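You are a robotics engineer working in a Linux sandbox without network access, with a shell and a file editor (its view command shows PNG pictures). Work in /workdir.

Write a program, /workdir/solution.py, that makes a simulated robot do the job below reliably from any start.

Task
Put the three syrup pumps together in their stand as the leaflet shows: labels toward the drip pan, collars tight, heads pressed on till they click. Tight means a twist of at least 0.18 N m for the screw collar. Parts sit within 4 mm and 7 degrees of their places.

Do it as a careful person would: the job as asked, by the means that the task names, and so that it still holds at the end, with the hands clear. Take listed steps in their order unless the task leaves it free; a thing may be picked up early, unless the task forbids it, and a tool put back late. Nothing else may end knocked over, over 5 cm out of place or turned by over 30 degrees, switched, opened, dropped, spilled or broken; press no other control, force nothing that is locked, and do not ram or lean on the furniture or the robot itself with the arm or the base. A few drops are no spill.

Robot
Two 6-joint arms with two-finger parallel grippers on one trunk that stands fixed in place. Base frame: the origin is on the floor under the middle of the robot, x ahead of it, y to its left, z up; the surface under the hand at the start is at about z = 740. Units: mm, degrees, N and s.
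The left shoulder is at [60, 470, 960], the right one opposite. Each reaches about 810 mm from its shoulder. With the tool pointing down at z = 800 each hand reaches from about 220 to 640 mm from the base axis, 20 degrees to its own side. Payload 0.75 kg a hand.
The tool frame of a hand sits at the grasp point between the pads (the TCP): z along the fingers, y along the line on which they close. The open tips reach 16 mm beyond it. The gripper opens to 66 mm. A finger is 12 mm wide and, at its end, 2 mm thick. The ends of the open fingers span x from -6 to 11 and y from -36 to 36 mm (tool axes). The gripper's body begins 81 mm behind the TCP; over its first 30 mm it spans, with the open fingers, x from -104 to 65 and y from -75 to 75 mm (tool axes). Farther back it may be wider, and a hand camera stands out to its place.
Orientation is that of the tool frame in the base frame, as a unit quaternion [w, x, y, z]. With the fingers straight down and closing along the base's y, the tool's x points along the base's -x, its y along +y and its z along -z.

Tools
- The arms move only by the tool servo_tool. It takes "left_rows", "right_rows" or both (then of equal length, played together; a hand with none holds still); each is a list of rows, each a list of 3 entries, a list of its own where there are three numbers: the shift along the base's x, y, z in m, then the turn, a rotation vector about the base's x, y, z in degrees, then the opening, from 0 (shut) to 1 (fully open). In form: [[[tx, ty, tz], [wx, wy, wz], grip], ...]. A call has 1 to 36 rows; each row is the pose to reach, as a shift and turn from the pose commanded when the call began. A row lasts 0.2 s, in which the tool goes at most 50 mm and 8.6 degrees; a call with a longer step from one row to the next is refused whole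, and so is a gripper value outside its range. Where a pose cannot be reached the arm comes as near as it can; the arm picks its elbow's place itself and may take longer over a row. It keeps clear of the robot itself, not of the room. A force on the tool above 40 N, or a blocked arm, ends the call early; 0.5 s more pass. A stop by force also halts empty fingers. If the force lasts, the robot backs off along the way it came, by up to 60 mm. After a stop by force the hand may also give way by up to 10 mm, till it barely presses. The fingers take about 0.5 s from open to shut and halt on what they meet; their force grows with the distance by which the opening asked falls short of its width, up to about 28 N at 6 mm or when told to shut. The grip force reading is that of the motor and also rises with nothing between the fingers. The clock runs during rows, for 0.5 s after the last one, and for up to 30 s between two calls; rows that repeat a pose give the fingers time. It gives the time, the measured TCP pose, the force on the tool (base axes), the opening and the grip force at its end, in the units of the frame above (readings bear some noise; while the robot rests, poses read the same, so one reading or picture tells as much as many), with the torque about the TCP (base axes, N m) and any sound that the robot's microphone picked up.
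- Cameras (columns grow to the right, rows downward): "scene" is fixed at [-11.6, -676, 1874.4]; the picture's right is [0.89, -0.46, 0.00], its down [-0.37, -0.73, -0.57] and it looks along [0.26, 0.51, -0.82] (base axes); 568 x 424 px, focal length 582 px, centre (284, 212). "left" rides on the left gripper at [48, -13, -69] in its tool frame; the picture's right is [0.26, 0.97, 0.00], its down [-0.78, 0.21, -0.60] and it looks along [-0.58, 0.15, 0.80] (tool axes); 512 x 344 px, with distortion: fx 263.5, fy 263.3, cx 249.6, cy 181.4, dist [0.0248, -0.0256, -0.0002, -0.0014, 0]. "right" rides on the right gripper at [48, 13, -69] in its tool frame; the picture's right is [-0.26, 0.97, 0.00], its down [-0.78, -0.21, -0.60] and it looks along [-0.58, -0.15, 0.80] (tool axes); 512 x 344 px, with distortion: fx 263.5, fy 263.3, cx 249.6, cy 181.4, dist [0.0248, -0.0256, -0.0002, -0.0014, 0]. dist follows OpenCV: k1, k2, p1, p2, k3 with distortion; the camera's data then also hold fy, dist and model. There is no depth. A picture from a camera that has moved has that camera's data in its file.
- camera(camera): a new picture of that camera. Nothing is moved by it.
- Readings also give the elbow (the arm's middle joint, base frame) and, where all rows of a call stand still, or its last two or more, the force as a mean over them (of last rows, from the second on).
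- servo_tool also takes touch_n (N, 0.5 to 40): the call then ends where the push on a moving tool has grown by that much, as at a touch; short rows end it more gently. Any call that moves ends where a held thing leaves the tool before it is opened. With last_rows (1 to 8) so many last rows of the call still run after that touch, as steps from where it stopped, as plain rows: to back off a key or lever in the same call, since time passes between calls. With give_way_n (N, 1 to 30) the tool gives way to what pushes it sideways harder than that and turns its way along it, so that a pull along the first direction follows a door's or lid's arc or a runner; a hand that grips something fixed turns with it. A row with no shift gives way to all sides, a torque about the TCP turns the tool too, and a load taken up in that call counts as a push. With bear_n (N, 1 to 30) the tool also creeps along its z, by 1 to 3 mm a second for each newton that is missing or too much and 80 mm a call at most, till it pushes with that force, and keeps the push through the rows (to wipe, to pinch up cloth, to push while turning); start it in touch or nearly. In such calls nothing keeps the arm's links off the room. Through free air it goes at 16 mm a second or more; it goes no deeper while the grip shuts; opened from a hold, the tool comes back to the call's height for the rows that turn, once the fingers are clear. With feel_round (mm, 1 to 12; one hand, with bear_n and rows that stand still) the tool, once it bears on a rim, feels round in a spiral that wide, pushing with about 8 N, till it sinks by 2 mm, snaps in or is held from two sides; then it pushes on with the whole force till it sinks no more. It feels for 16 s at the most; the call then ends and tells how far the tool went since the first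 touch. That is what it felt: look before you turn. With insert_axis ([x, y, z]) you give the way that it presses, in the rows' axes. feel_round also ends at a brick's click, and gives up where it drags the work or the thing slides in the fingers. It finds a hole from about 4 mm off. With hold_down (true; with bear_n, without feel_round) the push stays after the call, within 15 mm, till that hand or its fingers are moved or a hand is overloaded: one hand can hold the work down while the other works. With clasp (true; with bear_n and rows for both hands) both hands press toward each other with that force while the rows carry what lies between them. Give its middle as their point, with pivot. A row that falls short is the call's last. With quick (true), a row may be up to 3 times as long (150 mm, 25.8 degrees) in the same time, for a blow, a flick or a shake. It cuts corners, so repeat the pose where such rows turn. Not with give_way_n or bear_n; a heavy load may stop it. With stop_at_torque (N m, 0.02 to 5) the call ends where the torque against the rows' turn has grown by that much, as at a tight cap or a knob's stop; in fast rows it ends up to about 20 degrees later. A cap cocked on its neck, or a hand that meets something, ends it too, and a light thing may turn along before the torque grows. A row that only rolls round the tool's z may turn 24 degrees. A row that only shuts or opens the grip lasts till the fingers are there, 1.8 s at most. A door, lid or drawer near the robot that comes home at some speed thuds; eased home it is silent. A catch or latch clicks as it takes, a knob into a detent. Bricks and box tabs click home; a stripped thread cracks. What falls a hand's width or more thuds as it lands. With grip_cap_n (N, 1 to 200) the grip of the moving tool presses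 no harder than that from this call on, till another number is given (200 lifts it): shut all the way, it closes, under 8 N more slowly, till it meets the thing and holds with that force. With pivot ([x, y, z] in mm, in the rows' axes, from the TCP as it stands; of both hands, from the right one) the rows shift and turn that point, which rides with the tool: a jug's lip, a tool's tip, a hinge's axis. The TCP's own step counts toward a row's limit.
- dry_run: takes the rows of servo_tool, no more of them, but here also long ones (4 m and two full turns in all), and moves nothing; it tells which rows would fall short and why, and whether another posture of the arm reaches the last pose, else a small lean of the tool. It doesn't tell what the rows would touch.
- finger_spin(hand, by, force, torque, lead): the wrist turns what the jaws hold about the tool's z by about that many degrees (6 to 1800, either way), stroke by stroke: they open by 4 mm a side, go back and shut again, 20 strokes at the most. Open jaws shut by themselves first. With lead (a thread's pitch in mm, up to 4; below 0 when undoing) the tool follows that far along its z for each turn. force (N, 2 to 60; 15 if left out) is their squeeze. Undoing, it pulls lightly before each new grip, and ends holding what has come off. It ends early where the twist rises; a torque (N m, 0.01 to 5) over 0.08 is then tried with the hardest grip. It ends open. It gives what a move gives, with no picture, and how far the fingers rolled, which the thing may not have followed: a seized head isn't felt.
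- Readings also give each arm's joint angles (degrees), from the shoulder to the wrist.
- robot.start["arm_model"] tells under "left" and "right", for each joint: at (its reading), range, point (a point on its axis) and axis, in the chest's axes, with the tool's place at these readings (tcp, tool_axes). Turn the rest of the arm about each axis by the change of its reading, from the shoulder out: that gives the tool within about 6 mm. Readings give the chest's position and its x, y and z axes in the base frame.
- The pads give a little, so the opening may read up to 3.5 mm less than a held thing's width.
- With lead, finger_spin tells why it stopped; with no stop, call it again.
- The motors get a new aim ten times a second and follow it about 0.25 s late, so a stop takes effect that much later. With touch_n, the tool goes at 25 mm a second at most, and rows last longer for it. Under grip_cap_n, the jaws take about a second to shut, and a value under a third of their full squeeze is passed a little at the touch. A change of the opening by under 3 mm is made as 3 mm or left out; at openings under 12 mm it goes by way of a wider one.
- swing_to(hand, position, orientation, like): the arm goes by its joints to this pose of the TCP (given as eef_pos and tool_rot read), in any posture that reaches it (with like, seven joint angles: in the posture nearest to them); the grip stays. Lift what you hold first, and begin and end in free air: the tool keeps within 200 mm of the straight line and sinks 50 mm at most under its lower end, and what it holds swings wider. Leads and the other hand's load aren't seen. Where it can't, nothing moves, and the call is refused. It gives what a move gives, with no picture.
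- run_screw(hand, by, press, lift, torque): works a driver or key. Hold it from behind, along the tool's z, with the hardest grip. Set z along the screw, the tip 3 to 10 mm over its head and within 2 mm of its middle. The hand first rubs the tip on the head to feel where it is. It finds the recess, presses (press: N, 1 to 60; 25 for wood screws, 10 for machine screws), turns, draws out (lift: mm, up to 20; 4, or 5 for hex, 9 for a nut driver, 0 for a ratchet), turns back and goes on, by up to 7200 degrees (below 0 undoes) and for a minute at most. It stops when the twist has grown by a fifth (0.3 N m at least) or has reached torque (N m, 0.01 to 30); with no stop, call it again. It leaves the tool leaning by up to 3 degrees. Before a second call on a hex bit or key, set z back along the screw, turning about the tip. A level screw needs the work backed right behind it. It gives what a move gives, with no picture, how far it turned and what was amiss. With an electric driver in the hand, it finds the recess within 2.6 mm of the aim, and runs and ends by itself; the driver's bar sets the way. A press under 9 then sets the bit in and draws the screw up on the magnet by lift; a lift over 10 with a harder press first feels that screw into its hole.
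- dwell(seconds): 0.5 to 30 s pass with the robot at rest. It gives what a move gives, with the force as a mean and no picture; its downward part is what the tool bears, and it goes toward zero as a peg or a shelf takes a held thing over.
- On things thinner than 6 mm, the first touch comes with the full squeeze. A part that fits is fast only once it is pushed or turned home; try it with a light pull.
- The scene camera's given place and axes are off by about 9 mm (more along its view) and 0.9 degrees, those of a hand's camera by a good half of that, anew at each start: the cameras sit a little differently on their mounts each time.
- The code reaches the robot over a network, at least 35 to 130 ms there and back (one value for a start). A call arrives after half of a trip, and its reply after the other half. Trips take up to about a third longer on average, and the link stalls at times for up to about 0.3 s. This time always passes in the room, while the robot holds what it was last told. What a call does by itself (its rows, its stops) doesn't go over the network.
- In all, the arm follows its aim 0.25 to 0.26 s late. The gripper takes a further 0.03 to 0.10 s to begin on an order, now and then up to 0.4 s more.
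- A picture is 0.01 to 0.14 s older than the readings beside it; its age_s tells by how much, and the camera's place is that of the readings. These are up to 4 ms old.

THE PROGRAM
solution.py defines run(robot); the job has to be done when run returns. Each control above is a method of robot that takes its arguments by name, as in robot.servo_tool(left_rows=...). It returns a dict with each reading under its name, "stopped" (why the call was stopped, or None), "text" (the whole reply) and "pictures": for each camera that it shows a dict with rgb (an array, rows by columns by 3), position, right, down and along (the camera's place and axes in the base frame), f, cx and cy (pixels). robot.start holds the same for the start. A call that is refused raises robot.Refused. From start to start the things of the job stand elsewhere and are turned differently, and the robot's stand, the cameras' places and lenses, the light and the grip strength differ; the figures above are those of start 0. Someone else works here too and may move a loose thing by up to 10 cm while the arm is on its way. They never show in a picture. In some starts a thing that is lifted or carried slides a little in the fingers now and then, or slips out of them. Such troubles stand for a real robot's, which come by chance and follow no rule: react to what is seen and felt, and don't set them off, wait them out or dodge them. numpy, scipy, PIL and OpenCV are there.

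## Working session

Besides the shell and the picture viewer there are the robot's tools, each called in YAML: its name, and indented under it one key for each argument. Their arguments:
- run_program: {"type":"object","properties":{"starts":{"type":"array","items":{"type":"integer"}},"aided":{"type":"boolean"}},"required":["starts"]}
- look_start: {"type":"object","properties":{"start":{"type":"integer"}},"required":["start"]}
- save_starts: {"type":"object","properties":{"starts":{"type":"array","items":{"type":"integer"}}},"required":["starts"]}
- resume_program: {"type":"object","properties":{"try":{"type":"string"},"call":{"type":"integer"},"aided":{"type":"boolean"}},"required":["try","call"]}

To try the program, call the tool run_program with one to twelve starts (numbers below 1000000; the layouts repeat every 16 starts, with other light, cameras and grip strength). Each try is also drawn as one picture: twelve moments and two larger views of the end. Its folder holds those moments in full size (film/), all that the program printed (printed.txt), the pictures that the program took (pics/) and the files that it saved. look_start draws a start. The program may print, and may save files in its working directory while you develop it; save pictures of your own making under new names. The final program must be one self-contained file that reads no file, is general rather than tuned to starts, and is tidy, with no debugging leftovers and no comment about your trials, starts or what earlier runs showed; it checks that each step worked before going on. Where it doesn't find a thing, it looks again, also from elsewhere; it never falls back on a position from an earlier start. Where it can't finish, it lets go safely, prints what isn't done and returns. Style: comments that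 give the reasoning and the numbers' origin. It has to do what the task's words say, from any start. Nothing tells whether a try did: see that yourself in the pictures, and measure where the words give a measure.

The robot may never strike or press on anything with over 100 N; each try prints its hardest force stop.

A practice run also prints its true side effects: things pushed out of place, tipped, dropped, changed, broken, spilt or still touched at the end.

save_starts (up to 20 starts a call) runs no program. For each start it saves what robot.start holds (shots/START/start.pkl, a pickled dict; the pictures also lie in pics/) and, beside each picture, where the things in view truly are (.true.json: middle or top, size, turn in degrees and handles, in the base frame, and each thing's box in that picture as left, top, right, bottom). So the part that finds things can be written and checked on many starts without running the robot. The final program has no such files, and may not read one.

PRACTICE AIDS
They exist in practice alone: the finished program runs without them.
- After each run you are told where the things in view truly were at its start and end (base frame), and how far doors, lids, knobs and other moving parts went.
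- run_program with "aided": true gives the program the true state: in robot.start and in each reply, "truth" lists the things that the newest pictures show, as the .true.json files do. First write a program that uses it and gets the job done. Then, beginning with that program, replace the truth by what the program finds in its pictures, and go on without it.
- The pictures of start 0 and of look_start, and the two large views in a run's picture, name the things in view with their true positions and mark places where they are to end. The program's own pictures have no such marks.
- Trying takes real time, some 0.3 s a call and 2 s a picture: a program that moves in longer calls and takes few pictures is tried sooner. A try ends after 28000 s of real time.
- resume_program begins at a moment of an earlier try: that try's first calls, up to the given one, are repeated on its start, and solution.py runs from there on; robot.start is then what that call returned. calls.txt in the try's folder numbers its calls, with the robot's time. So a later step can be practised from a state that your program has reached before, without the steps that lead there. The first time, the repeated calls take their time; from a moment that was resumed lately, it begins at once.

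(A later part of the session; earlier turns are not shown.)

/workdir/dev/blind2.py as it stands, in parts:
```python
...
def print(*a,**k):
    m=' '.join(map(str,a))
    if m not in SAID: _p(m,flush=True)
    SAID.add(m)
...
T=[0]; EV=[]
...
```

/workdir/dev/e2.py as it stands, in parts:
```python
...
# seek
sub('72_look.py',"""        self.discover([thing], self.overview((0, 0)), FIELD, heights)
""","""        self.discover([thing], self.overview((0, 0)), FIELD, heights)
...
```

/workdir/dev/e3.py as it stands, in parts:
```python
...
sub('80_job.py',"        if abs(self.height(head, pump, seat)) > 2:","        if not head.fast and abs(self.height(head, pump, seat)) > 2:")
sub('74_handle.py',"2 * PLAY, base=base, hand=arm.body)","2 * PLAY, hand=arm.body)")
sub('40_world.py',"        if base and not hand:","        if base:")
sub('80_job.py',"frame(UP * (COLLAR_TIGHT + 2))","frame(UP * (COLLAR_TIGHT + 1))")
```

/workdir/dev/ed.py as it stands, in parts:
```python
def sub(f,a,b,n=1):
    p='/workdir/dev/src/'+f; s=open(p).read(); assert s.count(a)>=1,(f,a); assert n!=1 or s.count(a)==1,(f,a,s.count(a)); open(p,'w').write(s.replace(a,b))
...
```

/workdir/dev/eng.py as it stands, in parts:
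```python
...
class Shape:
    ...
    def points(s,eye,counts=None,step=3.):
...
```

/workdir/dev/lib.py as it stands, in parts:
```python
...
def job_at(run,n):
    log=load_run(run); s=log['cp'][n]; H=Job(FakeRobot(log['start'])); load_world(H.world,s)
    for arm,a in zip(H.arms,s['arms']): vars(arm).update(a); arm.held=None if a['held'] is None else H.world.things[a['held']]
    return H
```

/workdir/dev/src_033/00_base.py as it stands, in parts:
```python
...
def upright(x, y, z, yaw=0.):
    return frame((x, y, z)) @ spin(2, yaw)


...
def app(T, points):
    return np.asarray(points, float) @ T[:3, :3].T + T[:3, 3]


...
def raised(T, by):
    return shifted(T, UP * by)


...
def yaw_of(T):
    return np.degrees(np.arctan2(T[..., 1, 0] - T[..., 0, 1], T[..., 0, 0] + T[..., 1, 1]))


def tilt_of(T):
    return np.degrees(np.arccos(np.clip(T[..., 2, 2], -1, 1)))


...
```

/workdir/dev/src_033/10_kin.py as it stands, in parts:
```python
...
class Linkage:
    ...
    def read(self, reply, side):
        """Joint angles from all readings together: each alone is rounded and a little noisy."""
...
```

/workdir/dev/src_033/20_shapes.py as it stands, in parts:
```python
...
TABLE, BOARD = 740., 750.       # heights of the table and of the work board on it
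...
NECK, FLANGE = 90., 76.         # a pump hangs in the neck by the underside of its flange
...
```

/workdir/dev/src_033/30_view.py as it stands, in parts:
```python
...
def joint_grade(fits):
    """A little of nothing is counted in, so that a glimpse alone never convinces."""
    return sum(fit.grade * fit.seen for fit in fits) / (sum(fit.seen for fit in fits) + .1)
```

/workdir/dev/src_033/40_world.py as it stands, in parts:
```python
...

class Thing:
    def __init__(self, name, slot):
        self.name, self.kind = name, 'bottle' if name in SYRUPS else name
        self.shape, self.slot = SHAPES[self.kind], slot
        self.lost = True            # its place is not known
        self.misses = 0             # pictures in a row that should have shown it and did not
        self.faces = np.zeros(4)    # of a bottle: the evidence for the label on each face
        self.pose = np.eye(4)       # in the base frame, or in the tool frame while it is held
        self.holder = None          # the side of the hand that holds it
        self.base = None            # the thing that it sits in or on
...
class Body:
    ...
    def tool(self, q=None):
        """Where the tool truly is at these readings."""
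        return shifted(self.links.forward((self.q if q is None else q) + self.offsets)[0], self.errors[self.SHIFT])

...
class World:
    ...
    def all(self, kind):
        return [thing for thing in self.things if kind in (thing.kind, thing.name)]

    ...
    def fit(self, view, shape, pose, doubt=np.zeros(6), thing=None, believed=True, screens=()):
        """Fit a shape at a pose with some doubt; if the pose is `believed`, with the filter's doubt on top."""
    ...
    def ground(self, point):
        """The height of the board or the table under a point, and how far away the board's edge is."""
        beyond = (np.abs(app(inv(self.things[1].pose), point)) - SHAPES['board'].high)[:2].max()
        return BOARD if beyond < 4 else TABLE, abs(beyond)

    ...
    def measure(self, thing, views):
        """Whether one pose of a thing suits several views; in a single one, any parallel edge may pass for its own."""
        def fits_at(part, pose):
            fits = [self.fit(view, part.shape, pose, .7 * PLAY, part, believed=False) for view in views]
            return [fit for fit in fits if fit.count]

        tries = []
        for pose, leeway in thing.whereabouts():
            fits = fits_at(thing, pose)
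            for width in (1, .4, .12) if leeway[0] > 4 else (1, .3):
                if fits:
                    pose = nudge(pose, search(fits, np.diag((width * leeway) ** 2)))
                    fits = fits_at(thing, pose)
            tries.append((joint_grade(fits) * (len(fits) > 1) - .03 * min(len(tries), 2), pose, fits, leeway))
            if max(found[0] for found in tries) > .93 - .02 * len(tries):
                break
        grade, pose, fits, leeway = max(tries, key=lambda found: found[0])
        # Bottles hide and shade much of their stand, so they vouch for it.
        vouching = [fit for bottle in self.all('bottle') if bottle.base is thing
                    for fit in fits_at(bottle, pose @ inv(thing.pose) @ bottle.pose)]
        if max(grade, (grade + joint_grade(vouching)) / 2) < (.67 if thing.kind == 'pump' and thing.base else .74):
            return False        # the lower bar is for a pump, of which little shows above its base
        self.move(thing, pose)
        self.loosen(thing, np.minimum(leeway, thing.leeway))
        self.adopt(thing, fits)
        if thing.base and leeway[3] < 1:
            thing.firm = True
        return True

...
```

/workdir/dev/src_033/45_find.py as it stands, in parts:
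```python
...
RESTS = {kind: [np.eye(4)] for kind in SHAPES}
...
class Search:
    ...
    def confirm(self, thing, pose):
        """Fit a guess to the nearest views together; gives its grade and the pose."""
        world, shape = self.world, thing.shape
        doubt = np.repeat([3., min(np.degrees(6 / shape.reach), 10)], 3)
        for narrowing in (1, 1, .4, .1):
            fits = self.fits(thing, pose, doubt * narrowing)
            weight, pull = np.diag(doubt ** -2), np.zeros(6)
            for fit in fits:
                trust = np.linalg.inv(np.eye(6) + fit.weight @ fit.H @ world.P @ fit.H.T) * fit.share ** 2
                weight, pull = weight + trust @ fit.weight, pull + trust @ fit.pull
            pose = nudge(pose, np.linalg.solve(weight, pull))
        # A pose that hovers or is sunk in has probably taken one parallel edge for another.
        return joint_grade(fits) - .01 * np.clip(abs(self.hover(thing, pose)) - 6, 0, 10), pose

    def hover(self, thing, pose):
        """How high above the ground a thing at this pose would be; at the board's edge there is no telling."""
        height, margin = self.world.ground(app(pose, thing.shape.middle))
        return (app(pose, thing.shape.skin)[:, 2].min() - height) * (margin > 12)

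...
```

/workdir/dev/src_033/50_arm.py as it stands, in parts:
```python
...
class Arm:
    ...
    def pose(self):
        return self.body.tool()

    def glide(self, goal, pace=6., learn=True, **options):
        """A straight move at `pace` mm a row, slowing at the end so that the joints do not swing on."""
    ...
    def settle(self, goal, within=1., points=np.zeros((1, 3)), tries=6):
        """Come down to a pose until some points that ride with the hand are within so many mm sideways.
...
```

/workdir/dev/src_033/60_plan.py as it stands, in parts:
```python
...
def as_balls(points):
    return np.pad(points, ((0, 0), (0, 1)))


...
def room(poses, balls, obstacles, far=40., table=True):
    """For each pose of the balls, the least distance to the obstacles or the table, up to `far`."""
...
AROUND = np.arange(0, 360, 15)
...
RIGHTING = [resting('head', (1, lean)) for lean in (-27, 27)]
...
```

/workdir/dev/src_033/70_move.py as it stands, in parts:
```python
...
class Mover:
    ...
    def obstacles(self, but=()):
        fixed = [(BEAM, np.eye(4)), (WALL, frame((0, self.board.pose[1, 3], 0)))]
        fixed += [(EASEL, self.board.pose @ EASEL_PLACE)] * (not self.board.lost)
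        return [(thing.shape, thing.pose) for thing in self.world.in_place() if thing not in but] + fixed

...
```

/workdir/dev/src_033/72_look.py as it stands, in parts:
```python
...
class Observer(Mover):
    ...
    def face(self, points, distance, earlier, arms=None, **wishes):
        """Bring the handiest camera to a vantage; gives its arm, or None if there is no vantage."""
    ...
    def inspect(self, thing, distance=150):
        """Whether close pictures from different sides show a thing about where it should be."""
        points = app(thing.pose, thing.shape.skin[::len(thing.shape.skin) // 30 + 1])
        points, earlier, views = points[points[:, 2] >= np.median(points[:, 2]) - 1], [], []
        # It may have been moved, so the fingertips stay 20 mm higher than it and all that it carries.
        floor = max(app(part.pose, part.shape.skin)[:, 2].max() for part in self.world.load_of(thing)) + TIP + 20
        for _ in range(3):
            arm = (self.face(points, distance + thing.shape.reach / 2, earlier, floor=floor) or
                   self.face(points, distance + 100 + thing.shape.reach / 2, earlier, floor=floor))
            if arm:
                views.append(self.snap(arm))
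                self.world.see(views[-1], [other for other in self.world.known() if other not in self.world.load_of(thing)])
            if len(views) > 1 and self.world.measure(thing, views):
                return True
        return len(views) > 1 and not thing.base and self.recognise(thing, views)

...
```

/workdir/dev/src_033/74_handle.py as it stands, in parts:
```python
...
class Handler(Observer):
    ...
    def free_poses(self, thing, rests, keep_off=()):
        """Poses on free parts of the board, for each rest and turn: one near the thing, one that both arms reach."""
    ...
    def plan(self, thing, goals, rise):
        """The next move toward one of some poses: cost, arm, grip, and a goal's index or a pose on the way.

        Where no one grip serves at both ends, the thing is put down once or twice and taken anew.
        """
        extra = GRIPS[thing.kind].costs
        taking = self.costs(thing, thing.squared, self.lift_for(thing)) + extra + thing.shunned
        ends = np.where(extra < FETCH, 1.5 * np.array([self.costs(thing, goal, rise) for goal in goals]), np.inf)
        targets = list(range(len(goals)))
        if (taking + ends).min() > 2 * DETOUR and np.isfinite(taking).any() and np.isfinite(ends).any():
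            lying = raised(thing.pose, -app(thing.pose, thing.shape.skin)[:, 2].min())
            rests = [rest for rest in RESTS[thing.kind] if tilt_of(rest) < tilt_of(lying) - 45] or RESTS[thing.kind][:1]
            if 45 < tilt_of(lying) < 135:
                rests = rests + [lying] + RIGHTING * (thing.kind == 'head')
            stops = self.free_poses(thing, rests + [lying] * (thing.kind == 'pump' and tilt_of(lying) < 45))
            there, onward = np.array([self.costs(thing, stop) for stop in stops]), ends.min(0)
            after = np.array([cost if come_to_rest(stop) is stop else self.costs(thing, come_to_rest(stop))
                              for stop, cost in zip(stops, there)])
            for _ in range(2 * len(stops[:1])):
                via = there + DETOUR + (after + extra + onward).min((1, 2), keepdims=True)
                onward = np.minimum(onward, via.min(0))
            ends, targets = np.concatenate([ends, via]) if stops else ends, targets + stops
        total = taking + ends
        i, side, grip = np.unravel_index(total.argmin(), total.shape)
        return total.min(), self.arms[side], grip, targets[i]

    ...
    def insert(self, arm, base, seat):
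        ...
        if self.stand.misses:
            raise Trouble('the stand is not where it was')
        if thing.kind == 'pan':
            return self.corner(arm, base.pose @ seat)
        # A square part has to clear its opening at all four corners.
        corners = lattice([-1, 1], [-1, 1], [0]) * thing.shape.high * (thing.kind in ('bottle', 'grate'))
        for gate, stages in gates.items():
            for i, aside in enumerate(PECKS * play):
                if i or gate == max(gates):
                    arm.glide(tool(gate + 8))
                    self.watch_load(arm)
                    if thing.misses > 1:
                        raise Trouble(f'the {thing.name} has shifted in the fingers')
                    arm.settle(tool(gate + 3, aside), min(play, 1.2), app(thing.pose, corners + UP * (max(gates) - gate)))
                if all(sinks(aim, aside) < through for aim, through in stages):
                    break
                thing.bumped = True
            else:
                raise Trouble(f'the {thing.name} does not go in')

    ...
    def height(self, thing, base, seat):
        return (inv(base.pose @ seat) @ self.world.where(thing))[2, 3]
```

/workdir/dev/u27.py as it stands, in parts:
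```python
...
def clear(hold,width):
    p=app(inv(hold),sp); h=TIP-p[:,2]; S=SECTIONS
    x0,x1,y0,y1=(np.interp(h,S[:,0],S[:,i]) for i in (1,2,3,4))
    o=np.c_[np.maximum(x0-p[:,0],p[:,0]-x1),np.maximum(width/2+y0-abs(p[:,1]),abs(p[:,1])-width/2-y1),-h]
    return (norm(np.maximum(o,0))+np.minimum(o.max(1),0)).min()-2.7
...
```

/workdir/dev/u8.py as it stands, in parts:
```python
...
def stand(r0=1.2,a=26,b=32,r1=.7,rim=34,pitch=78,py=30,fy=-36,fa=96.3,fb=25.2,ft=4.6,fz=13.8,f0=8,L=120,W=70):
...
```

```bash
cd /workdir/dev; cat src/76_stand.py; cat lib.py; cat blind2.py; cat smoke.py
```

```text
# --------------------------------------------------------------------------------------
# Bringing the stand within reach
# --------------------------------------------------------------------------------------
def plate_gaps(poses, points):
    """Seen from above, the least distance from the stand's plate at each pose to some points."""
    local = np.einsum('nbi,nij->nbj', points[None] - poses[:, None, :3, 3], poses[:, :3, :3])
    over = np.abs(local[..., :2]) - SHAPES['stand'].high[:2]
    return (norm(np.maximum(over, 0)) + np.minimum(over.max(-1), 0)).min(1)


def slid(pose, moves):
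    """The pose shifted by x and y and turned about its own z, for each of some moves (x, y, turn)."""
    return shifted(pose @ spin(2, moves[:, 2]), moves * [1, 1, 0])


class StandMover(Handler):
    """A collar can only be turned by an upright hand, which reaches some 560 mm from its shoulder.

    The stand is loose, so it is slid over the board till every pocket is that near to one of the arms.
    """

    slides = 0                  # how often it has been slid
    rack_shift = np.zeros(3)    # how far the rack has been moved out of the way

    def best_slide(self):
        """The cheapest move of the stand, which may be none, and the things that are in its way."""
        stand = self.stand
        moves = lattice(np.arange(-180, 181, 15), np.arange(-240, 241, 15), np.arange(-90, 91, 15)).astype(float)
        poses = slid(stand.pose, moves)
        cost = (norm(moves[:, :2]) + 2 * np.abs(moves[:, 2])) / 120 + (1.5 + 2 * self.slides) * moves.any(1)
        # It has to stand firm, with its middle well on the board and the bottles' weight hardly past the edge.
        corners = np.c_[lattice([-120, 120], [-70, 70], [0]), np.ones(4)]
        pockets = np.c_[POCKETS, np.zeros(3), np.ones(3)]
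        on_board = inv(self.board.pose) @ poses
        cost += np.maximum(np.abs(on_board[:, 0] @ corners.T).max(1) - 150, 0) / 40
        cost[moves.any(1) & ((np.abs(on_board[:, 0, 3]) > 105) | (np.abs(on_board[:, 0] @ pockets.T).max(1) > 160))] = np.inf
        reach = np.array([norm(np.swapaxes(poses[:, :2] @ pockets.T, 1, 2) - arm.links.shoulder[:2]) for arm in self.arms])
        cost += np.where(reach.min(0) < np.where(moves.any(1), 562, 574)[:, None], (np.maximum(reach.min(0) - 525, 0) / 25) ** 2, np.inf).sum(1)
        # Bottles come from one side and the small parts from the other, so a leaning hand of either is to reach.
        cost += .5 * np.minimum((np.maximum(reach - 600, 0) / 50) ** 2, DETOUR).sum((0, 2))
        some = np.argsort(cost)[:700]
        moves, poses, cost = moves[some], poses[some], cost[some]
        # Pan and heads are held one way only, so it matters which way the hand has to lean.
        for kind, places in (('pan', [(*PAN_PLACE, FLOOR)]), ('head', [(x, y, FLOOR + HEAD_ON) for x, y in POCKETS])):
            holds = GRIPS[kind].holds[GRIPS[kind].costs < 2]
            lying = np.mean([thing.middle for thing in self.world.all(kind)], 0)
            nearest = min(self.arms, key=lambda arm: norm(arm.links.shoulder - lying))
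            for place in places:
                tools = frame(place) @ holds[tilt_of(holds) > 130]
                tools = tools[room(tools, hand_balls(20), self.filled(np.eye(4))[::3], table=False) > 3]
                cost += np.min([.6 * effort(arm.body, poses[:, None] @ tools).min(1) +
                                DETOUR * (arm is not nearest) * (1.5 if kind == 'pan' else .6) for arm in self.arms], 0)
        in_way = {}
        for thing in self.world.in_place():
            if thing.kind not in ('stand', 'board') and not thing.base:
                points = app(thing.pose, thing.shape.skin[::len(thing.shape.skin) // 50 + 1])
                gaps = np.array([plate_gaps(slid(stand.pose, moves * share), points) for share in (0, .2, .4, .6, .8, 1)])
                in_way[thing] = gaps.min(0) < np.minimum(12, gaps[0] - 1)
                crowding = np.clip(1 - gaps[-1] / (70 if thing.kind == 'rack' else 35), 0, 1)
                cost += np.where(in_way[thing], np.inf if thing.kind == 'rack' else 3, 1.5 * crowding)
        best = cost.argmin()
        return moves[best] * np.isfinite(cost[best]), [thing for thing in in_way if in_way[thing][best]]

    def filled(self, pose):
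        """What will stand in the pockets in the end, as obstacles."""
        parts = (('bottle', 0), ('collar', COLLAR_TIGHT), ('head', HEAD_ON))
        return [(SHAPES[kind], pose @ frame((x, y, FLOOR + z))) for x, y in POCKETS for kind, z in parts]

    def hemmed_in(self):
        """The loose parts that the hands could hardly get at any more once the stand is filled."""
        def cost(thing, extra=()):
            return (self.costs(thing, thing.pose, extra=extra) + GRIPS[thing.kind].costs).min()
        parts = [thing for thing in self.world.in_place() if thing.kind in FITTINGS and not thing.base]
        return [thing for thing in parts if cost(thing, self.filled(self.stand.pose)) > cost(thing) + 3.5]

    def clear_away(self, thing, move=np.zeros(3), keep_off=()):
        way = slid(self.stand.pose, np.outer(np.linspace(0, 1, 6), move))
        places = self.free_poses(thing, RESTS[thing.kind][:1], [(self.stand.shape, pose) for pose in way] + list(keep_off))
        places = [place for place in places if self.costs(thing, place, extra=self.filled(way[-1])).min() < 2.5]
        cost, arm, grip, target = self.plan(thing, places, HOVER) if places else [np.inf] * 4
        if not np.isfinite(cost):
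            raise Trouble(f'the {thing.name} cannot be cleared away')
        self.pick_up(arm, thing, grip)
        self.put_down(arm, places[target] if np.ndim(target) == 0 else target)

    def unblock(self, thing, goals, rise):
        """Move the neighbour that keeps the hands away from a thing or from its seat."""
        world = self.world

        def cost_with(other, by):
            poses = {part: part.pose for part in world.load_of(other)}
            for part in poses:
                part.pose = shifted(part.pose, by)
            cost = self.costs(thing, thing.squared, self.lift_for(thing)).min()
            cost += min(self.costs(thing, goal, rise).min() for goal in goals)
            for part in poses:
                part.pose = poses[part]
            return cost

        others = [t for t in world.in_place() if not t.base and t.kind not in ('stand', 'board') and t is not thing]
        others = [t for t in others if np.isfinite(cost_with(t, UP * 1e3))]
        if not others or np.isfinite(cost_with(others[0], np.zeros(3))):
            raise Trouble(f'the {thing.name} is out of reach')
        other = min(others, key=lambda t: t.kind == 'rack')
        if other.kind != 'rack':
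            return self.clear_away(other, keep_off=[(BERTH, frame(pose[:3, 3])) for pose in (thing.pose, goals[0])])
        # The rack is none of the job's parts, so it has to stay within 5 cm of its place.
        moves = spin(2, yaw_of(other.pose) + AROUND[::2])[:, :3, 0] * 40 - self.rack_shift
        obstacles = self.obstacles(world.load_of(other) + [self.board])
        gaps = room(np.array([shifted(other.pose, move) for move in moves]), as_balls(other.shape.skin), obstacles, table=False)
        costs = [cost_with(other, move) + abs(move @ other.pose[:3, 1]) / 20 for move in moves] + np.where(gaps > 4, 0, np.inf)
        if not np.isfinite(costs).any():
            raise Trouble(f'the rack is in the way of the {thing.name}')
        self.rack_shift = self.rack_shift + self.slide(other, moves[costs.argmin()])

    def slide(self, thing, move):
        """Pinch the stand or the rack and slide it as much of the way as that hold allows; gives that part."""
        world, grips, shares = self.world, GRIPS[thing.kind], np.linspace(0, 1, 9)
        way = slid(thing.pose, np.outer(shares, move))
        costs = np.array([self.costs(thing, pose) for pose in way])
        rolls = np.stack([arm.body.solve(way[:, None] @ grips.holds)[..., 5] for arm in self.arms], 1)
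        costs[1:][np.abs(np.diff(rolls, axis=0)) > 90] = np.inf
        costs = (np.maximum.accumulate(costs) + grips.costs + 8 * (1 - shares[:, None, None]))[1:]
        if not np.isfinite(costs).any():
            raise Trouble(f'the {thing.name} is out of reach')
        last, side, grip = np.unravel_index(costs.argmin(), costs.shape)
        arm, move, start = self.arms[side], move * shares[last + 1], thing.pose
        load = {part: inv(start) @ part.pose for part in world.load_of(thing)[1:]}
        self.take(arm, thing, grip)
        try:
            rows = int(max(norm(move[:2]) / 5, abs(move[2]) / 2)) + 2
            way = slid(start, np.outer(np.r_[0, np.linspace(0, 1, rows), 1], move))
            # The stand weighs about 13 N. Bearing half of that keeps within the payload and halves the friction.
            arm.follow(arm.body.solve(way @ inv(thing.pose)), force=-6.5 * (thing is self.stand))
        finally:
            self.let_go(arm)
            thing.pose, thing.firm = upright(*thing.pose[:2, 3], start[2, 3], yaw_of(thing.pose)), True
            for part, seat in load.items():
                world.put(part, thing.pose @ seat, PLAY, base=part.base)
        if not self.inspect(thing):
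            self.seek(thing)
        return move
import pickle,glob,sys,time,json
for f in sorted(glob.glob('/workdir/dev/src/[0-8]*.py')): exec(compile(open(f).read(),f,'exec'))
np.set_printoptions(precision=2, suppress=True, linewidth=170)
KIND={'pump stand':'stand','drip pan':'pan','drip grate':'grate','screw collar':'collar','pump head':'head','pump':'pump','pump drainer':'rack','maple work board':'board'}
def truth_items(L,st):
    th={}
    for l in [st]+L:
        for t in l.get('truth',[]): th[t['name'],tuple(t['centre'])]=t
    out=[]
    for t in th.values():
        k='bottle' if 'bottle' in t['name'] else KIND.get(t['name'])
        if k is None or t.get('tilt',0)>3: continue
        T=upright(*t['centre'][:2],t['foot_top_z'][0],t['yaw'])
        if k=='head': T=T@frame((0,20,0))
        if k=='board': T=raised(T@spin(2,90),10)
        out.append((k,T))
    return out
def draw(world,view,fits,sc=2,gamma=.75,mask=True):
    im=cv2.resize((255*(view.rgb[:,:,::-1]/255.)**gamma).astype(np.uint8),None,fx=sc,fy=sc,interpolation=cv2.INTER_CUBIC)
    if mask:
        cs,_=cv2.findContours(cv2.resize(view.free,None,fx=sc,fy=sc,interpolation=cv2.INTER_NEAREST),cv2.RETR_LIST,cv2.CHAIN_APPROX_NONE); cv2.drawContours(im,cs,-1,(255,128,0),1)
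    for f in fits:
        if f.count:
            for u,h in zip(f.u,f.hit): cv2.circle(im,tuple(int(round(x)) for x in (u+.5)*sc-.5),1,(0,200,0) if h>.4 else (0,0,255),-1 if sc>1.5 else 1)
    return np.ascontiguousarray(im[::-1,::-1])
def sheet(ims,cols=2,name='/workdir/dev/v.png'):
    ims=list(ims); cols=min(cols,len(ims))
    while len(ims)%cols: ims.append(np.zeros_like(ims[0]))
    cv2.imwrite(name,np.vstack([np.hstack(ims[i:i+cols]) for i in range(0,len(ims),cols)]))
def load_run(name): return pickle.load(open('/workdir/runs/%s/log.pkl'%name,'rb'))
def load_world(w,s):
    for x,t in zip(w.things,s['things']):
        vars(x).update({k:(v.copy() if hasattr(v,'copy') else v) for k,v in t.items()}); x.base=None if t['base'] is None else w.things[t['base']]
    w.P=s['P'].astype(float); w.P=(w.P+w.P.T)/2+1e-8*np.eye(len(w.P)); w.wood=s['wood']
    for h,b in s['bodies'].items(): vars(w.bodies[h]).update({k:v.copy() for k,v in b.items()})
def restore(log,v):
    w=World(log['start']); load_world(w,v['world']); view=raw_view(v); view.mask(w.bodies[view.side].mount); return w,view
SURVEY={s:('024_start%d' if s<8 else '025_start%d')%s for s in range(16) if s!=12}
def all_truth(log):
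    th={}
    for l in [log['start'].get('truth',[])]+[v['truth'] for v in log['views']]:
        for t in l: th[t['name'],tuple(t.get('centre',()))]=t
    return list(th.values())
def raw_view(v):
    K=v['K']; return View(dict(rgb=cv2.imdecode(v['png'],1),f=K[0,0],fy=K[1,1],cx=K[0,2],cy=K[1,2]),v['side'],v['q'],v['width'])
class FakeRobot:
    def __init__(s,start): s.start=start
def job_at(run,n):
    log=load_run(run); s=log['cp'][n]; H=Job(FakeRobot(log['start'])); load_world(H.world,s)
    for arm,a in zip(H.arms,s['arms']): vars(arm).update(a); arm.held=None if a['held'] is None else H.world.things[a['held']]
    return H
# blind kinematic dry run from the saved surveys
__name__='x'
exec(open('/workdir/dev/u14.py').read())
import traceback
exec(open('/workdir/dev/src/90_dev.py').read())
class D: n=0; t=0
REC[0]=D; FakeRobot.n=0; print=_print
_p=print; SAID=set()
def print(*a,**k):
    m=' '.join(map(str,a))
    if m not in SAID: _p(m,flush=True)
    SAID.add(m)
def show(x):
    if isinstance(x,Thing): return '%s%d'%(x.name[:5],(x.slot.start-42)//6)
    if isinstance(x,Arm): return x.side[0]
    return ''
T=[0]; EV=[]
def send(s,aims,**k):
    assert len(aims)<=36
    T[0]+=.2*len(aims)+.65
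    a=aims[-1]; s.aim=a; q=a-s.bias-s.sag(a); s.body.q=a-s.bias-s.sag(q)-s.friction(q)*s.way
    s.width=s.opening if s.opening>0 else W[0]; s.reply=dict(stopped=None,text='heard'); 
Arm.send=send; W=[0]; TW=[0]
def twist(s): TW[0]+=1; return 0 if TW[0]%12 else .5
Arm.twist=twist
def stroke(s,arm,f): arm.roll(300,3); TW[0]+=1; return TW[0]%3==0
Job.stroke=stroke
_take=Job.take
def take(s,arm,thing,grip):
    W[0]=GRIPS[thing.kind].widths[grip]; EV.append('%s:%s t%d'%(show(arm),show(thing),180-tilt_of(thing.pose@GRIPS[thing.kind].holds[grip]))); _take(s,arm,thing,grip)
Job.take=take
_tight=Job.tighten
def tighten(s,c,b): W[0]=36; return _tight(s,c,b)
Job.tighten=tighten
Job.look=lambda s,a,t: True
Job.watch_load=lambda s,a: {}
def inspect(s,t,d=150):
    points = app(t.pose, t.shape.skin[::len(t.shape.skin) // 30 + 1]); e=[]
    for _ in range(2):
        if not s.face(points[points[:, 2] >= np.median(points[:, 2]) - 1], d+t.shape.reach/2, e): EV.append('NOVANTAGE '+show(t))
    s.world.level(t); t.misses=0; return True
Job.inspect=inspect
Job.find_label=lambda s,b: None
Job.survey=lambda s: True
def seek(s,t): EV.append('SEEK '+show(t))
Job.seek=seek
_pd=Job.put_down
def pd(s,a,p): EV.append('(down)'); _pd(s,a,p)
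Job.put_down=pd
for s in map(int,sys.argv[1:]):
    H,views,truth=world_for(s); w=H.world; T[0]=0; EV.clear(); t0=time.process_time()
    b=next(x for x in truth if 'board' in x['name']); H.board.pose=upright(*b['centre'][:2],750,wrap(b['yaw']+90,180))
    for kind in ('collar','head','rack','honey'):
        X=[x for x in truth if KIND.get(x['name'])==kind or kind=='honey' and kind in x['name']]; TT=w.all(kind)
        for t,x in zip(TT,X):
            if x.get('tilt',0)>3:
                P=upright(*x['centre'][:2],750,x['yaw'])@(RESTS['head'][1] if x['tilt']>60 else np.eye(4))
            else: P=upright(*x['centre'][:2],round(x['foot_top_z'][0],-1),x['yaw'])@frame((0,20*(kind=='head'),0))
            if kind=='rack' and not t.lost: continue
            w.move(t,P)
    try: u=H.assemble(); H.finish()
    except Exception: u=traceback.format_exc()[-900:]
    print(s,'t=%d cpu=%d'%(T[0],time.process_time()-t0),u,' '.join(EV),flush=True)
# replays logged pictures through the dev build's inspect
exec(open('/workdir/dev/lib.py').read())
_lw=load_world
exec(open('/workdir/dev/src/90_dev.py').read())
class D: n=0; t=0
REC[0]=D
def replay(run,first,index,pose=None):
    log=load_run(run); V=log['views']; H=Job(FakeRobot(log['start'])); load_world(H.world,V[first]['world']); k=[first]
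    def face(*a,**kw): return H.arms[V[k[0]]['side']=='right']
    def snap(arm):
        v=raw_view(V[k[0]]); v.i=len(LOG); LOG.append({}); v.mask(arm.body.mount); k[0]+=1; return v
    H.face=face; H.snap=snap; t=H.world.things[index]
    r=H.inspect(t); _print(run,t.name,r,t.middle.round(),round(yaw_of(t.pose)),round(tilt_of(t.pose)),t.firm,t.lost); _print('\n'.join(TRACE)); TRACE.clear()
    return H,t
replay('032_start51',44,16)
H,t=replay('032_start37',115,3)
_print(H.misfit(t,H.stand,upright(*PAN_PLACE,FLOOR)))
H,t=replay('032_start50',59,3)
_print(H.misfit(t,H.stand,upright(*PAN_PLACE,FLOOR)))
```

```bash
cd /workdir/dev; cat > e1.py <<'EOF'
from ed import *
sub('74_handle.py',"""                rests = rests + [lying] + RIGHTING * (thing.kind == 'head')
            stops = self.free_poses(thing, rests + [lying] * (thing.kind == 'pump' and tilt_of(lying) < 45))
""","""                rests = rests + [lying] + RIGHTING * (thing.kind == 'head')
            elif thing.kind == 'pump':
                rests = rests + [lying]
            stops = self.free_poses(thing, rests)
""")
sub('74_handle.py',"""                if i or gate == max(gates):
                    arm.glide(tool(gate + 8))
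""","""                if i or gate == max(gates):
                    # A collar may have stuck higher up than its gate, on the tip of the stem.
                    top = np.clip(self.height(thing, base, seat), gate, clear) if i else gate
                    arm.glide(tool(top + 8))
""")
sub('74_handle.py',"arm.settle(tool(gate + 3, aside), min(play, 1.2)","arm.settle(tool(top + 3, aside), min(play, 1.2)")
sub('72_look.py',"""        for _ in range(3):
            arm = (self.face(points, distance + thing.shape.reach / 2, earlier, floor=floor) or
                   self.face(points, distance + 100 + thing.shape.reach / 2, earlier, floor=floor))
""","""        # The camera rides 70 mm behind the tool and looks down at a slope of about 0.8.
        distance = max(distance + thing.shape.reach / 2, (floor + 70 - points[:, 2].mean()) / .8)
        for _ in range(3):
            arm = self.face(points, distance, earlier, floor=floor) or self.face(points, distance + 100, earlier, floor=floor)
""")
sub('40_world.py',"""class Thing:
""",'''def handicap(pose):
    """What a pose's grade loses for being upside down, as a thing seldom is."""
    return .05 * (tilt_of(pose) > 135)


class Thing:
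''')
sub('40_world.py',"tries.append((joint_grade(fits) * (len(fits) > 1) - .03 * min(len(tries), 2), pose, fits, leeway))",
"tries.append((joint_grade(fits) * (len(fits) > 1) - .03 * min(len(tries), 2) - handicap(pose), pose, fits, leeway))")
sub('45_find.py',"return joint_grade(fits) - .01 * np.clip(abs(self.hover(thing, pose)) - 6, 0, 10), pose",
"return joint_grade(fits) - .01 * np.clip(abs(self.hover(thing, pose)) - 6, 0, 10) - handicap(pose), pose")
EOF
python e1.py; ./tr.sh 033_start45 200 420 see | cut -c1-200 | head -70; cat u14.py | head -30
```

```text
 204 insert left pan3 <0 0 4 y0 t0>
 211 height grate4 -> 8.00
 212 height grate4 -> 0.73
 212 let_go left pan3 <0 0 4 y0 t0>
 219 measure grate4 [0.94 0. ] True [ 1. -1.1 0.3 -0.2 -0.1 -0.4] firm
 219 tie grate4 [1.46 0.31 0.23 0.42] 
 219 STEP molasses pump t=505
 219 fit pump molasses7 [12]
 219 plan pump14 -> [4.59 right 484 10]
 219 take right pump14 484
 232 insert right molasses7 <0 0 14 y-59 t0>
 232 HOOK drop pump14
 234 !! ['heard: thud'] None
 235 >> trying again: hook: the held thing left the tool
 235 withdraw
 242 measure pump8 [1.09 0. ] True [ 0.5 0.6 -0.7 -0.2 -0.2 -0.9] firm
 259 discover [pump14] [6] [[ 266.19 -184.21] [680.09 229.7 ]] [740.00 750.00]
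 259 find pump 1.15<461 27 752 y120 t82> 1.14<459 27 756 y112 t81> 0.64<542 -182 759 y-169 t87> 0.64<539 -43 766 y-12 t87> 0.59<540 -26 759 y-4 t81>
 259 plan pump11 -> [4.28 right 483 10]
 259 take right pump11 483
 269 insert right molasses7 <0 0 14 y-59 t0>
 275 height pump11 -> 62.68
 276 height pump11 -> 3.02
 277 height pump11 -> -0.34
 277 let_go right molasses7 <0 0 14 y-59 t0>
 284 measure pump11 [1.01 0. ] True [-0.6 0.3 -0.8 0.1 -0.2 -1.3] firm
 284 tie pump11 [0.66 0.81 0.17 0. ] 
 284 STEP mustard pump t=646
 284 fit pump mustard6 [12]
 284 >> ring
 284 >> FAILED mustard pump
 285 STEP honey pump t=655
 285 fit pump honey5 [12]
 285 >> ring
 285 >> FAILED honey pump
 285 STEP molasses collar t=655
 285 fit collar molasses7 [12] 2
 285 plan collar9 -> [2.90 left 434 7]
 285 take left collar9 434
 296 insert left molasses7 <0 0 83 y-149 t0>
 307 height collar9 -> -0.36
 307 let_go left molasses7 <0 0 83 y-149 t0>
 314 measure collar9 [0.97 0. ] True [ 0.3 0.2 -1.4 -0.2 0.2 -0.4] firm
 314 tie collar9 [0.33 1.37 0.31 0. ] 
 314 tighten collar9 molasses7
 372 >> twist 0.05 [0. 0.05 0.23 0.28]
 378 measure collar9 [1. 0.] True [ 0.1 0.1 -2.2 0.8 -0.1 -0.4] firm
 378 tie collar9 [0.17 1.19 0.75 0. ] 
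 378 STEP mustard collar t=848
 378 fit collar mustard6 [12] 2
 378 plan collar12 -> [5.73 right 244 3]
 378 take right collar12 244
 390 insert right mustard6 <0 0 83 y90 t0>
 396 height collar12 -> 7.09
 400 height collar12 -> 6.69
 407 height collar12 -> -0.36
 407 let_go right mustard6 <0 0 83 y90 t0>
 415 measure collar12 [1.04 0. ] True [ 0.2 0.1 -0.8 0.1 0.1 0.8] firm
 415 tie collar12 [0.21 0.84 0.11 0. ] 
 415 tighten collar12 mustard6
exec(open('/workdir/dev/lib.py').read())
def world_for(s):
    log=load_run(SURVEY[s]); start,P,E,T,truth=pickle.load(open('/tmp/surv%d.pkl'%s,'rb')); H=Job(FakeRobot(start)); w=H.world; w.P=P
    for b,e in zip(w.bodies.values(),E): b.errors=e
    for t,(p,l,f) in zip(w.things,T): t.pose,t.lost,t.firm=p,l,f
    views=[raw_view(v) for v in log['views'][:20]]
    for v in views: v.mask(w.bodies[v.side].mount)
    b=next(x for x in truth if 'board' in x['name']); points=app(upright(*b['centre'][:2],750,wrap(b['yaw']+90,180)),lattice(np.linspace(-130,130,8),np.linspace(-380,380,20),[0]))
    for side in w.bodies:
        shots=[(v,w.camera(v)) for v in views if v.side==side]
        w.wood[side]=np.median(np.vstack([v.colours(c,points[v.shows(c,points)]) for v,c in shots if v.shows(c,points).any()]),0)
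    return H,views,truth
if __name__=='__main__':
  for s in SURVEY:
    H,views,truth=world_for(s); b=next(x for x in truth if 'board' in x['name']); st=next(x for x in truth if 'stand' in x['name'])
    g=Search(H.world,views,*FIELD).guesses('board',np.eye(4),[BOARD])
    print(s,b['centre'],b['yaw'],st['centre'][:2],[(p[:2,3]-b['centre'][:2]).astype(int).tolist()+[round(float(wrap(yaw_of(p),180)),1)] for p in g[:4]],flush=True)
```

```bash
cd /workdir/dev; cat src/20_shapes.py
```

```text
# --------------------------------------------------------------------------------------
# The parts: sizes in mm from close-up pictures, z from the foot, the front toward -y
# --------------------------------------------------------------------------------------
class Shape:
    """The edges that show in a picture, and the solids that hide things or stand in the way."""

    def __init__(self, step, crisp=1., round=False):
        """`step` is the spacing of the edge points, `crisp` the share of them that a picture usually shows."""
        self.step, self.crisp, self.round = step, crisp, round
        self.rows, self.boxes, self.cylinders = [], [], []

    def edge(self, points, along, radius=0., out=(0, 0, 0), side=0, faced=False):
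        """A rounded edge is given by its core line, its radius and the way that it faces."""
        ones = np.ones((len(points), 1))
        self.rows.append(np.c_[points, along * ones, out * ones, ones * [radius, side, faced, len(self.rows)]])

    def line(self, a, b, *rounding):
        a, b = np.array(a, float), np.array(b, float)
        n = max(2, int(norm(b - a) / self.step))
        self.edge(a + np.outer((np.arange(n) + .5) / n, b - a), unit(b - a), *rounding)

    def rod(self, a, b, radius):
        for side in (-1, 1):
            self.line(a, b, radius, (0, 0, 0), side)

    def ring(self, r, z, rounded=0., up=1):
        n = max(6, int(2 * r / self.step))
        for third in range(3):
            R = spin(2, (np.arange(n) / n + third) * 120)[:, :3, :3]
            self.edge(R @ [r - rounded, 0, z - up * rounded], R[:, :, 1], rounded, R @ unit(np.array([1., 0, up])))

    def rectangle(self, a, b, z, x=0, y=0, cut=0, rounded=0., out=1, up=1, faced=False):
        """A wall's top or foot. A faced one shows only while the wall does, as like meets like."""
        a, b, z = a - out * rounded, b - out * rounded, z - up * rounded
        for g in (-1, 1):
            for p, q, way in (((cut - a, g * b), (a - cut, g * b), (0, g)), ((g * a, cut - b), (g * a, b - cut), (g, 0))):
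                facing = unit(np.r_[np.multiply(way, out), 0 if faced else up])
                self.line(np.r_[p, z] + (x, y, 0), np.r_[q, z] + (x, y, 0), rounded, facing, 0, faced)

    def solid(self, a, b, z0, z1, x=0, y=0):
        self.boxes.append([[x - a, y - b, z0], [x + a, y + b, z1]])

    def posts(self, a, b, z0, z1, x=0, y=0):
        for g, h in ((-1, -1), (-1, 1), (1, -1), (1, 1)):
            self.line((x + g * a, y + h * b, z0), (x + g * a, y + h * b, z1))

    def block(self, a, b, z0, z1, x=0, y=0):
        self.solid(a, b, z0, z1, x, y)
        self.posts(a, b, z0, z1, x, y)
        self.rectangle(a, b, z0, x, y)
        self.rectangle(a, b, z1, x, y)

    def walls(self, a, b, thick, z0, z1, x=0, y=0):
        for g in (-1, 1):
            self.solid(thick / 2, b + thick, z0, z1, x + g * (a + thick / 2), y)
            self.solid(a + thick, thick / 2, z0, z1, x, y + g * (b + thick / 2))

    def column(self, r, z0, z1):
        self.cylinders.append((r, z0, z1))
        self.rod((0, 0, z0 + 1), (0, 0, z1 - 1), r)

    def done(self):
        self.rows = np.vstack(self.rows)
        self.boxes = np.array(self.boxes, float).reshape(-1, 2, 3)
        skin = [lattice(*(np.linspace(a, b, int((b - a) / 20) + 2) for a, b in box.T)) for box in self.boxes]
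        for r, z0, z1 in self.cylinders:
            rim = spin(2, np.arange(8) * 45)[:, :3, 0] * r
            skin += [rim + UP * z for z in np.linspace(z0, z1, int((z1 - z0) / 20) + 2)]
        self.skin = np.vstack(skin)     # points on the outside
        self.low, self.high = self.skin.min(0), self.skin.max(0)
        self.middle, self.reach = (self.low + self.high) / 2, norm(self.high - self.low) / 2
        return self

    def outline(self, eye):
        """Points on the edges that face the eye, their directions and the edge each belongs to."""
        core, along, out = self.rows[:, :3], self.rows[:, 3:6], self.rows[:, 6:9]
        radius, side, faced, group = self.rows[:, 9:].T
        sight = eye - core
        sight -= along * (sight * along).sum(1)[:, None]
        lean = (radius / np.maximum(norm(sight), radius + .1))[:, None]
        across = np.cross(along, unit(sight))
        across *= np.where(side, side, np.sign((across * out).sum(1)))[:, None]
        normal = lean * unit(sight) + np.sqrt(1 - lean ** 2) * across
        # A rounded edge is crisp where it is the silhouette, or nearly so, as a glossy face then mirrors
        # the background; face on, only a tight one shows.
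        rim = (side != 0) | ((normal * out).sum(1) > np.where(radius < 2, .7, .35))
        points = core + radius[:, None] * np.where(rim[:, None], normal, out)
        keep = (rim | (radius < 2)) & ((unit(sight) * out).sum(1) > 1.25 * faced - 1.01) & ~self.hides(eye, points)
        return points[keep], along[keep], group[keep].astype(int)

    def hides(self, eye, points, grown=-.3):
        """Which points lie behind the solids, as the eye sees them."""
        length = norm(points - eye)
        ray = (points - eye) / length[:, None]
        ray[np.abs(ray) < 1e-9] = 1e-9
        a, b = (self.boxes[:, 0, None] - grown - eye) / ray, (self.boxes[:, 1, None] + grown - eye) / ray
        spans = list(zip(np.minimum(a, b).max(2), np.maximum(a, b).min(2)))
        for r, z0, z1 in self.cylinders:
            A, B = (ray[:, :2] ** 2).sum(1), ray[:, :2] @ eye[:2]
            half = np.sqrt(np.maximum(B * B - A * (eye[:2] @ eye[:2] - (r + grown) ** 2), 0))
            a, b = (z0 - grown - eye[2]) / ray[:, 2], (z1 + grown - eye[2]) / ray[:, 2]
            spans.append((np.maximum((-B - half) / A, np.minimum(a, b)), np.minimum((half - B) / A, np.maximum(a, b))))
        return np.any([(near < far) & (near < length - 1.2) & (far > 0) for near, far in spans], axis=0)

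    def distance(self, points):
        """From each point to the nearest solid; negative inside."""
        flat = norm(points[..., :2])
        overs = [np.maximum(low - points, points - high) for low, high in self.boxes]
        overs += [np.stack([flat - r, np.maximum(z0 - points[..., 2], points[..., 2] - z1)], -1)
                  for r, z0, z1 in self.cylinders]
        return np.min([norm(np.maximum(o, 0)) + np.minimum(o.max(-1), 0) for o in overs], axis=0)


TABLE, BOARD = 740., 750.       # heights of the table and of the work board on it
FLOOR, RIM = 8., 34.            # the stand's plate, and the top of its pockets
POCKETS = [(-78, 30), (0, 30), (78, 30)]
PAN_PLACE, PAN_FLOOR = (0, -36), 4.
NECK, FLANGE = 90., 76.         # a pump hangs in the neck by the underside of its flange
# Above the bottle's foot: a collar that rests on the thread, one that is tight, a head that has clicked on.
COLLAR_LOOSE, COLLAR_TIGHT, HEAD_ON = 83., 77., 112.


def stand_shape():
    s = Shape(5., .93)
    s.solid(119.5, 69.5, .5, FLOOR - .5)
    s.rectangle(120, 70, FLOOR, cut=2, rounded=1.5)
    s.rectangle(120, 70, 0, cut=2, rounded=1.5, up=-1)
    for x, y in POCKETS:
        s.walls(25.9, 25.9, 5.8, FLOOR, 33.6, x, y)
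        s.rectangle(25.7, 25.7, 33.7, x, y)
        s.rectangle(31.8, 31.8, 33.7, x, y)
        s.posts(31.6, 31.6, FLOOR, RIM, x, y)
    s.walls(96, 24.9, 4.6, FLOOR, 13, *PAN_PLACE)
    for z in (8.4, 13.1):
        s.rectangle(95.9, 24.8, z, *PAN_PLACE, out=-1, faced=True)
        s.rectangle(100.7, 29.6, z, *PAN_PLACE, faced=True)
    return s.done()


def bottle_shape():
    s = Shape(2.5, .85)
    r, half, shoulder = 4., 25., 70.
    a = half - r
    s.solid(half - 1, half - 1, 1, shoulder - 1)
    for R in spin(2, [0, 90, 180, 270])[:, :3, :3]:
        s.line(R @ [a, a, r], R @ [a, a, shoulder - r], r, R @ [.707, .707, 0])
        s.line(R @ [a, -a, r], R @ [a, a, r], r, R @ [.707, 0, -.707])
        s.line(R @ [a, -a, shoulder - r], R @ [a, a, shoulder - r], r, R @ [.707, 0, .707])
    s.cylinders.append((13, shoulder, NECK))
    s.rod((0, 0, 74), (0, 0, 88), 13.9)     # over the thread
    s.ring(13.1, NECK)
    s.ring(8.2, NECK)
    return s.done()


def pan_shape():
    s = Shape(4., .88)
    s.solid(95, 24, 0, 3.5)
    s.walls(93.2, 22.2, 1.6, 0, 19.3)
    for g in (-1, 1):       # its rim is a bead
        s.rod((-90, g * 23, 19.6), (90, g * 23, 19.6), 1.25)
        s.rod((g * 94, -19, 19.6), (g * 94, 19, 19.6), 1.25)
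    s.rectangle(95, 24, 0, cut=4, rounded=1.5, up=-1)
    s.rectangle(93, 22, 4.5, cut=4, out=-1, faced=True)
    return s.done()


def grate_shape():
    s = Shape(3., .88)
    s.solid(90, 19.7, 0, 11.5)
    s.posts(90, 19.7, 0, 11.5)
    s.rectangle(90, 19.7, 11.5)
    for y in (-19.7, 19.7):
        s.line((-90, y, .7), (90, y, .7))
    s.solid(13.6, 5.1, 11.5, 27.8)
    s.posts(13.7, 5.2, 12, 27)
    s.rectangle(14, 5.5, 28.2, rounded=1.6)
    return s.done()


def pump_shape():
    s = Shape(1.5, .65, round=True)
    s.column(3.1, 0, 58)
    s.column(7.2, 63, FLANGE)
    s.ring(7.3, 63)
    s.cylinders.append((12.8, FLANGE, 78))
    s.ring(12.9, 78.1)
    s.column(6.9, 78, 92)
    s.ring(5.5, 94.3)
    s.column(3.5, 94, 108)
    s.ring(3.5, 108, .4)
    return s.done()


def rack_shape():
    s = Shape(4., .75)
    s.block(85, 22, 76, 84)
    s.block(85, 30, 0, 3.5)
    for x in (-81, 81):
        s.solid(4, 22, 4, 76, x)
        s.posts(4, 22, 4, 76, x)
    return s.done()


def collar_shape():
    s = Shape(1.5, .8, round=True)
    s.column(17.9, 0, 18)
    s.ring(18, 0)
    s.ring(17.8, 18)
    s.ring(7.3, 18.4)
    s.ring(14.3, -.4)
    return s.done()


def head_shape():
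    s = Shape(1.5, .97)
    s.cylinders += [(12.2, 0, 19.5), (10.5, 19.5, 21.8)]
    s.rod((0, 0, 1), (0, 0, 19), 12.2)
    s.ring(12.2, 0)
    s.ring(12.2, 22, 2.8)
    s.rod((0, -14, 17.1), (0, -44, 17.4), 2.7)
    s.rod((0, -46.5, 15.8), (0, -50, 11.3), 2.6)
    s.solid(2, 20, 15, 19, 0, -32)
    return s.done()


def board_shape():
    s = Shape(10., .8)
    s.solid(150, 400, -10, 0)
    s.rectangle(150, 400, 0)
    return s.done()


SHAPES = {'stand': stand_shape(), 'bottle': bottle_shape(), 'pan': pan_shape(), 'grate': grate_shape(),
          'pump': pump_shape(), 'rack': rack_shape(), 'collar': collar_shape(), 'head': head_shape(),
          'board': board_shape()}

# The leaflet leans on an easel just behind the board. It is only kept clear of, with room to spare.
EASEL = Shape(100.)
EASEL.block(5, 260, 0, 300)
EASEL.done()
EASEL_PLACE = frame((185, 0, -10)) @ spin(1, 25)

BEAM = Shape(100.)      # the beam that carries the arms, with the margin that the robot keeps from it
BEAM.block(190, 600, 800, 850)
BEAM.done()

WALL = Shape(100.)      # a window sill juts out of the left wall, some 650 mm from the board's middle
WALL.block(500, 50, TABLE, 1400, 400, 685)
WALL.done()

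BERTH = Shape(100.)     # the room that a hand needs round a part
BERTH.column(110, -50, 100)
BERTH.done()

# The fingers in the tool frame: a wedge that thickens from its tip up.
TIP = 14.66
PAD = np.array([3., 0., 8.])    # the middle of the pads' lower ends
SECTIONS = np.array([   # height over the tip; x from, to; y from, to (outward from the pad)
    [0, -1.8, 7.97, .05, 2.47],
    [20, -8.8, 12.1, 1.9, 10.9],
    [42, -16.6, 16.6, 4., 20.2],
    [64, -24.3, 24., 6., 26.],
    [80, -30., 28., 7.5, 36.]])


def finger_edges(width):
    """The three crisp edges of each finger, which tie the camera to the fingertips."""
    s = Shape(1.5)
    (_, back, front, inner, outer), (h, back2, front2, inner2, outer2) = SECTIONS[[0, 2]]
    for g in (-1, 1):
        def at(x, y, height):
            return x, g * (width / 2 + y), TIP - height
        s.line(at(back + 1, inner, 0), at(front - 1, inner, 0))
        s.line(at(front, outer, 0), at(front2, outer2, h))
        s.line(at(back, inner, 0), at(back2, inner2, h))
    s.solid(1, 1, -200, -199)
    return s.done()


def finger_sections(width):
    """Corners of the fingers' cross-sections: finger, section, corner, xyz."""
    return np.array([[[(x, g * (width / 2 + y), TIP - h) for x in (x0, x1) for y in (y0, y1)]
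                      for h, x0, x1, y0, y1 in SECTIONS] for g in (-1, 1)])
```

```bash
cd /workdir/dev; python - <<'EOF'
s=open('blind2.py').read()
s=s[:s.index("for s in map(int,sys.argv[1:]):")]
open('blind_head.py','w').write(s)
EOF
cat > b3.py <<'EOF'
exec(open('/workdir/dev/blind_head.py').read())
rng=np.random.default_rng(int(sys.argv[1]))
for k in range(int(sys.argv[2])):
    H=job_at('033_start45',284); w=H.world; EV.clear(); T[0]=0; t0=time.process_time(); TRACE.clear(); SAID.clear()
    p=w.things[14]
    if k:
        while 1:
            P=upright(rng.uniform(370,600),rng.uniform(-300,250),750,rng.uniform(0,360))@RESTS['pump'][0]
            if room(raised(P,3)[None],as_balls(p.shape.skin),H.obstacles([p,H.board]))[0]>2 and w.ground(app(P,p.shape.middle))[0]==BOARD: break
        p.pose=P
    w.things[8].fast=False
    print(k,p.pose[:3,3].round(),round(yaw_of(p.pose)),'stand',H.stand.pose[:2,3].round(),round(yaw_of(H.stand.pose)))
    try:
        hanging = [upright(0, 0, NECK - FLANGE, turn) for turn in AROUND[::2]]
        u=[H.fit('pump',w.all(n)[0],hanging) for n in ('mustard','honey')]
    except Exception: u=traceback.format_exc()[-900:]
    print('  t=%d cpu=%d'%(T[0],time.process_time()-t0),u,' '.join(EV),flush=True)
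EOF
timeout 500 python b3.py 0 6 > /tmp/a.txt 2>&1 & timeout 500 python b3.py 1 7 > /tmp/b.txt 2>&1; wait; cat /tmp/a.txt /tmp/b.txt
```

```text
0 [462.  28. 753.] 133 stand [409. 152.] 178
  t=193 cpu=13 [True, True] r:pump14 t52 (down) l:pump14 t37 r:pump8 t20 (down) l:pump8 t20
1 [512. -89. 753.] -1 stand [409. 152.] 178
trying again: the pump seems out of reach
  t=210 cpu=35 [True, True] r:pump8 t36 r:colla15 t0 (down) r:pump14 t32
2 [536. -11. 753.] 112 stand [409. 152.] 178
trying again: the pump seems out of reach
trying again: the pump is out of reach
  t=380 cpu=58 [True, False] r:pump8 t36 SEEK pump14 SEEK pump14 SEEK pump14 SEEK pump14
3 [452.  14. 753.] 116 stand [409. 152.] 178
  t=193 cpu=13 [True, True] r:pump14 t37 (down) r:pump14 t39 r:pump8 t20 (down) l:pump8 t20
4 [471. 225. 753.] 180 stand [409. 152.] 178
  t=147 cpu=9 [True, True] l:pump14 t46 r:pump8 t20 (down) l:pump8 t20
5 [ 584. -237.  753.] -98 stand [409. 152.] 178
  t=119 cpu=3 [True, True] r:pump8 t36 r:pump14 t33
0 [462.  28. 753.] 133 stand [409. 152.] 178
  t=193 cpu=13 [True, True] r:pump14 t52 (down) l:pump14 t37 r:pump8 t20 (down) l:pump8 t20
1 [ 474. -226.  753.] 145 stand [409. 152.] 178
  t=152 cpu=7 [True, True] r:pump8 t36 r:pump14 t26 (down) r:pump14 t32
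2 [ 417. -156.  753.] -90 stand [409. 152.] 178
  t=143 cpu=9 [True, True] r:pump14 t39 r:pump8 t20 (down) l:pump8 t20
3 [434. -33. 753.] -7 stand [409. 152.] 178
  t=153 cpu=9 [True, True] r:pump14 t39 r:pump8 t20 (down) l:pump8 t20
4 [591.  99. 753.] -165 stand [409. 152.] 178
  t=146 cpu=9 [True, True] l:pump14 t37 r:pump8 t20 (down) l:pump8 t20
5 [ 489. -236.  753.] -136 stand [409. 152.] 178
  t=116 cpu=3 [True, True] r:pump8 t36 r:pump14 t33
6 [549.  37. 753.] -30 stand [409. 152.] 178
trying again: the pump seems out of reach
  t=227 cpu=35 [True, True] r:pump8 t36 r:colla9 t20 (down) r:pump14 t32
```

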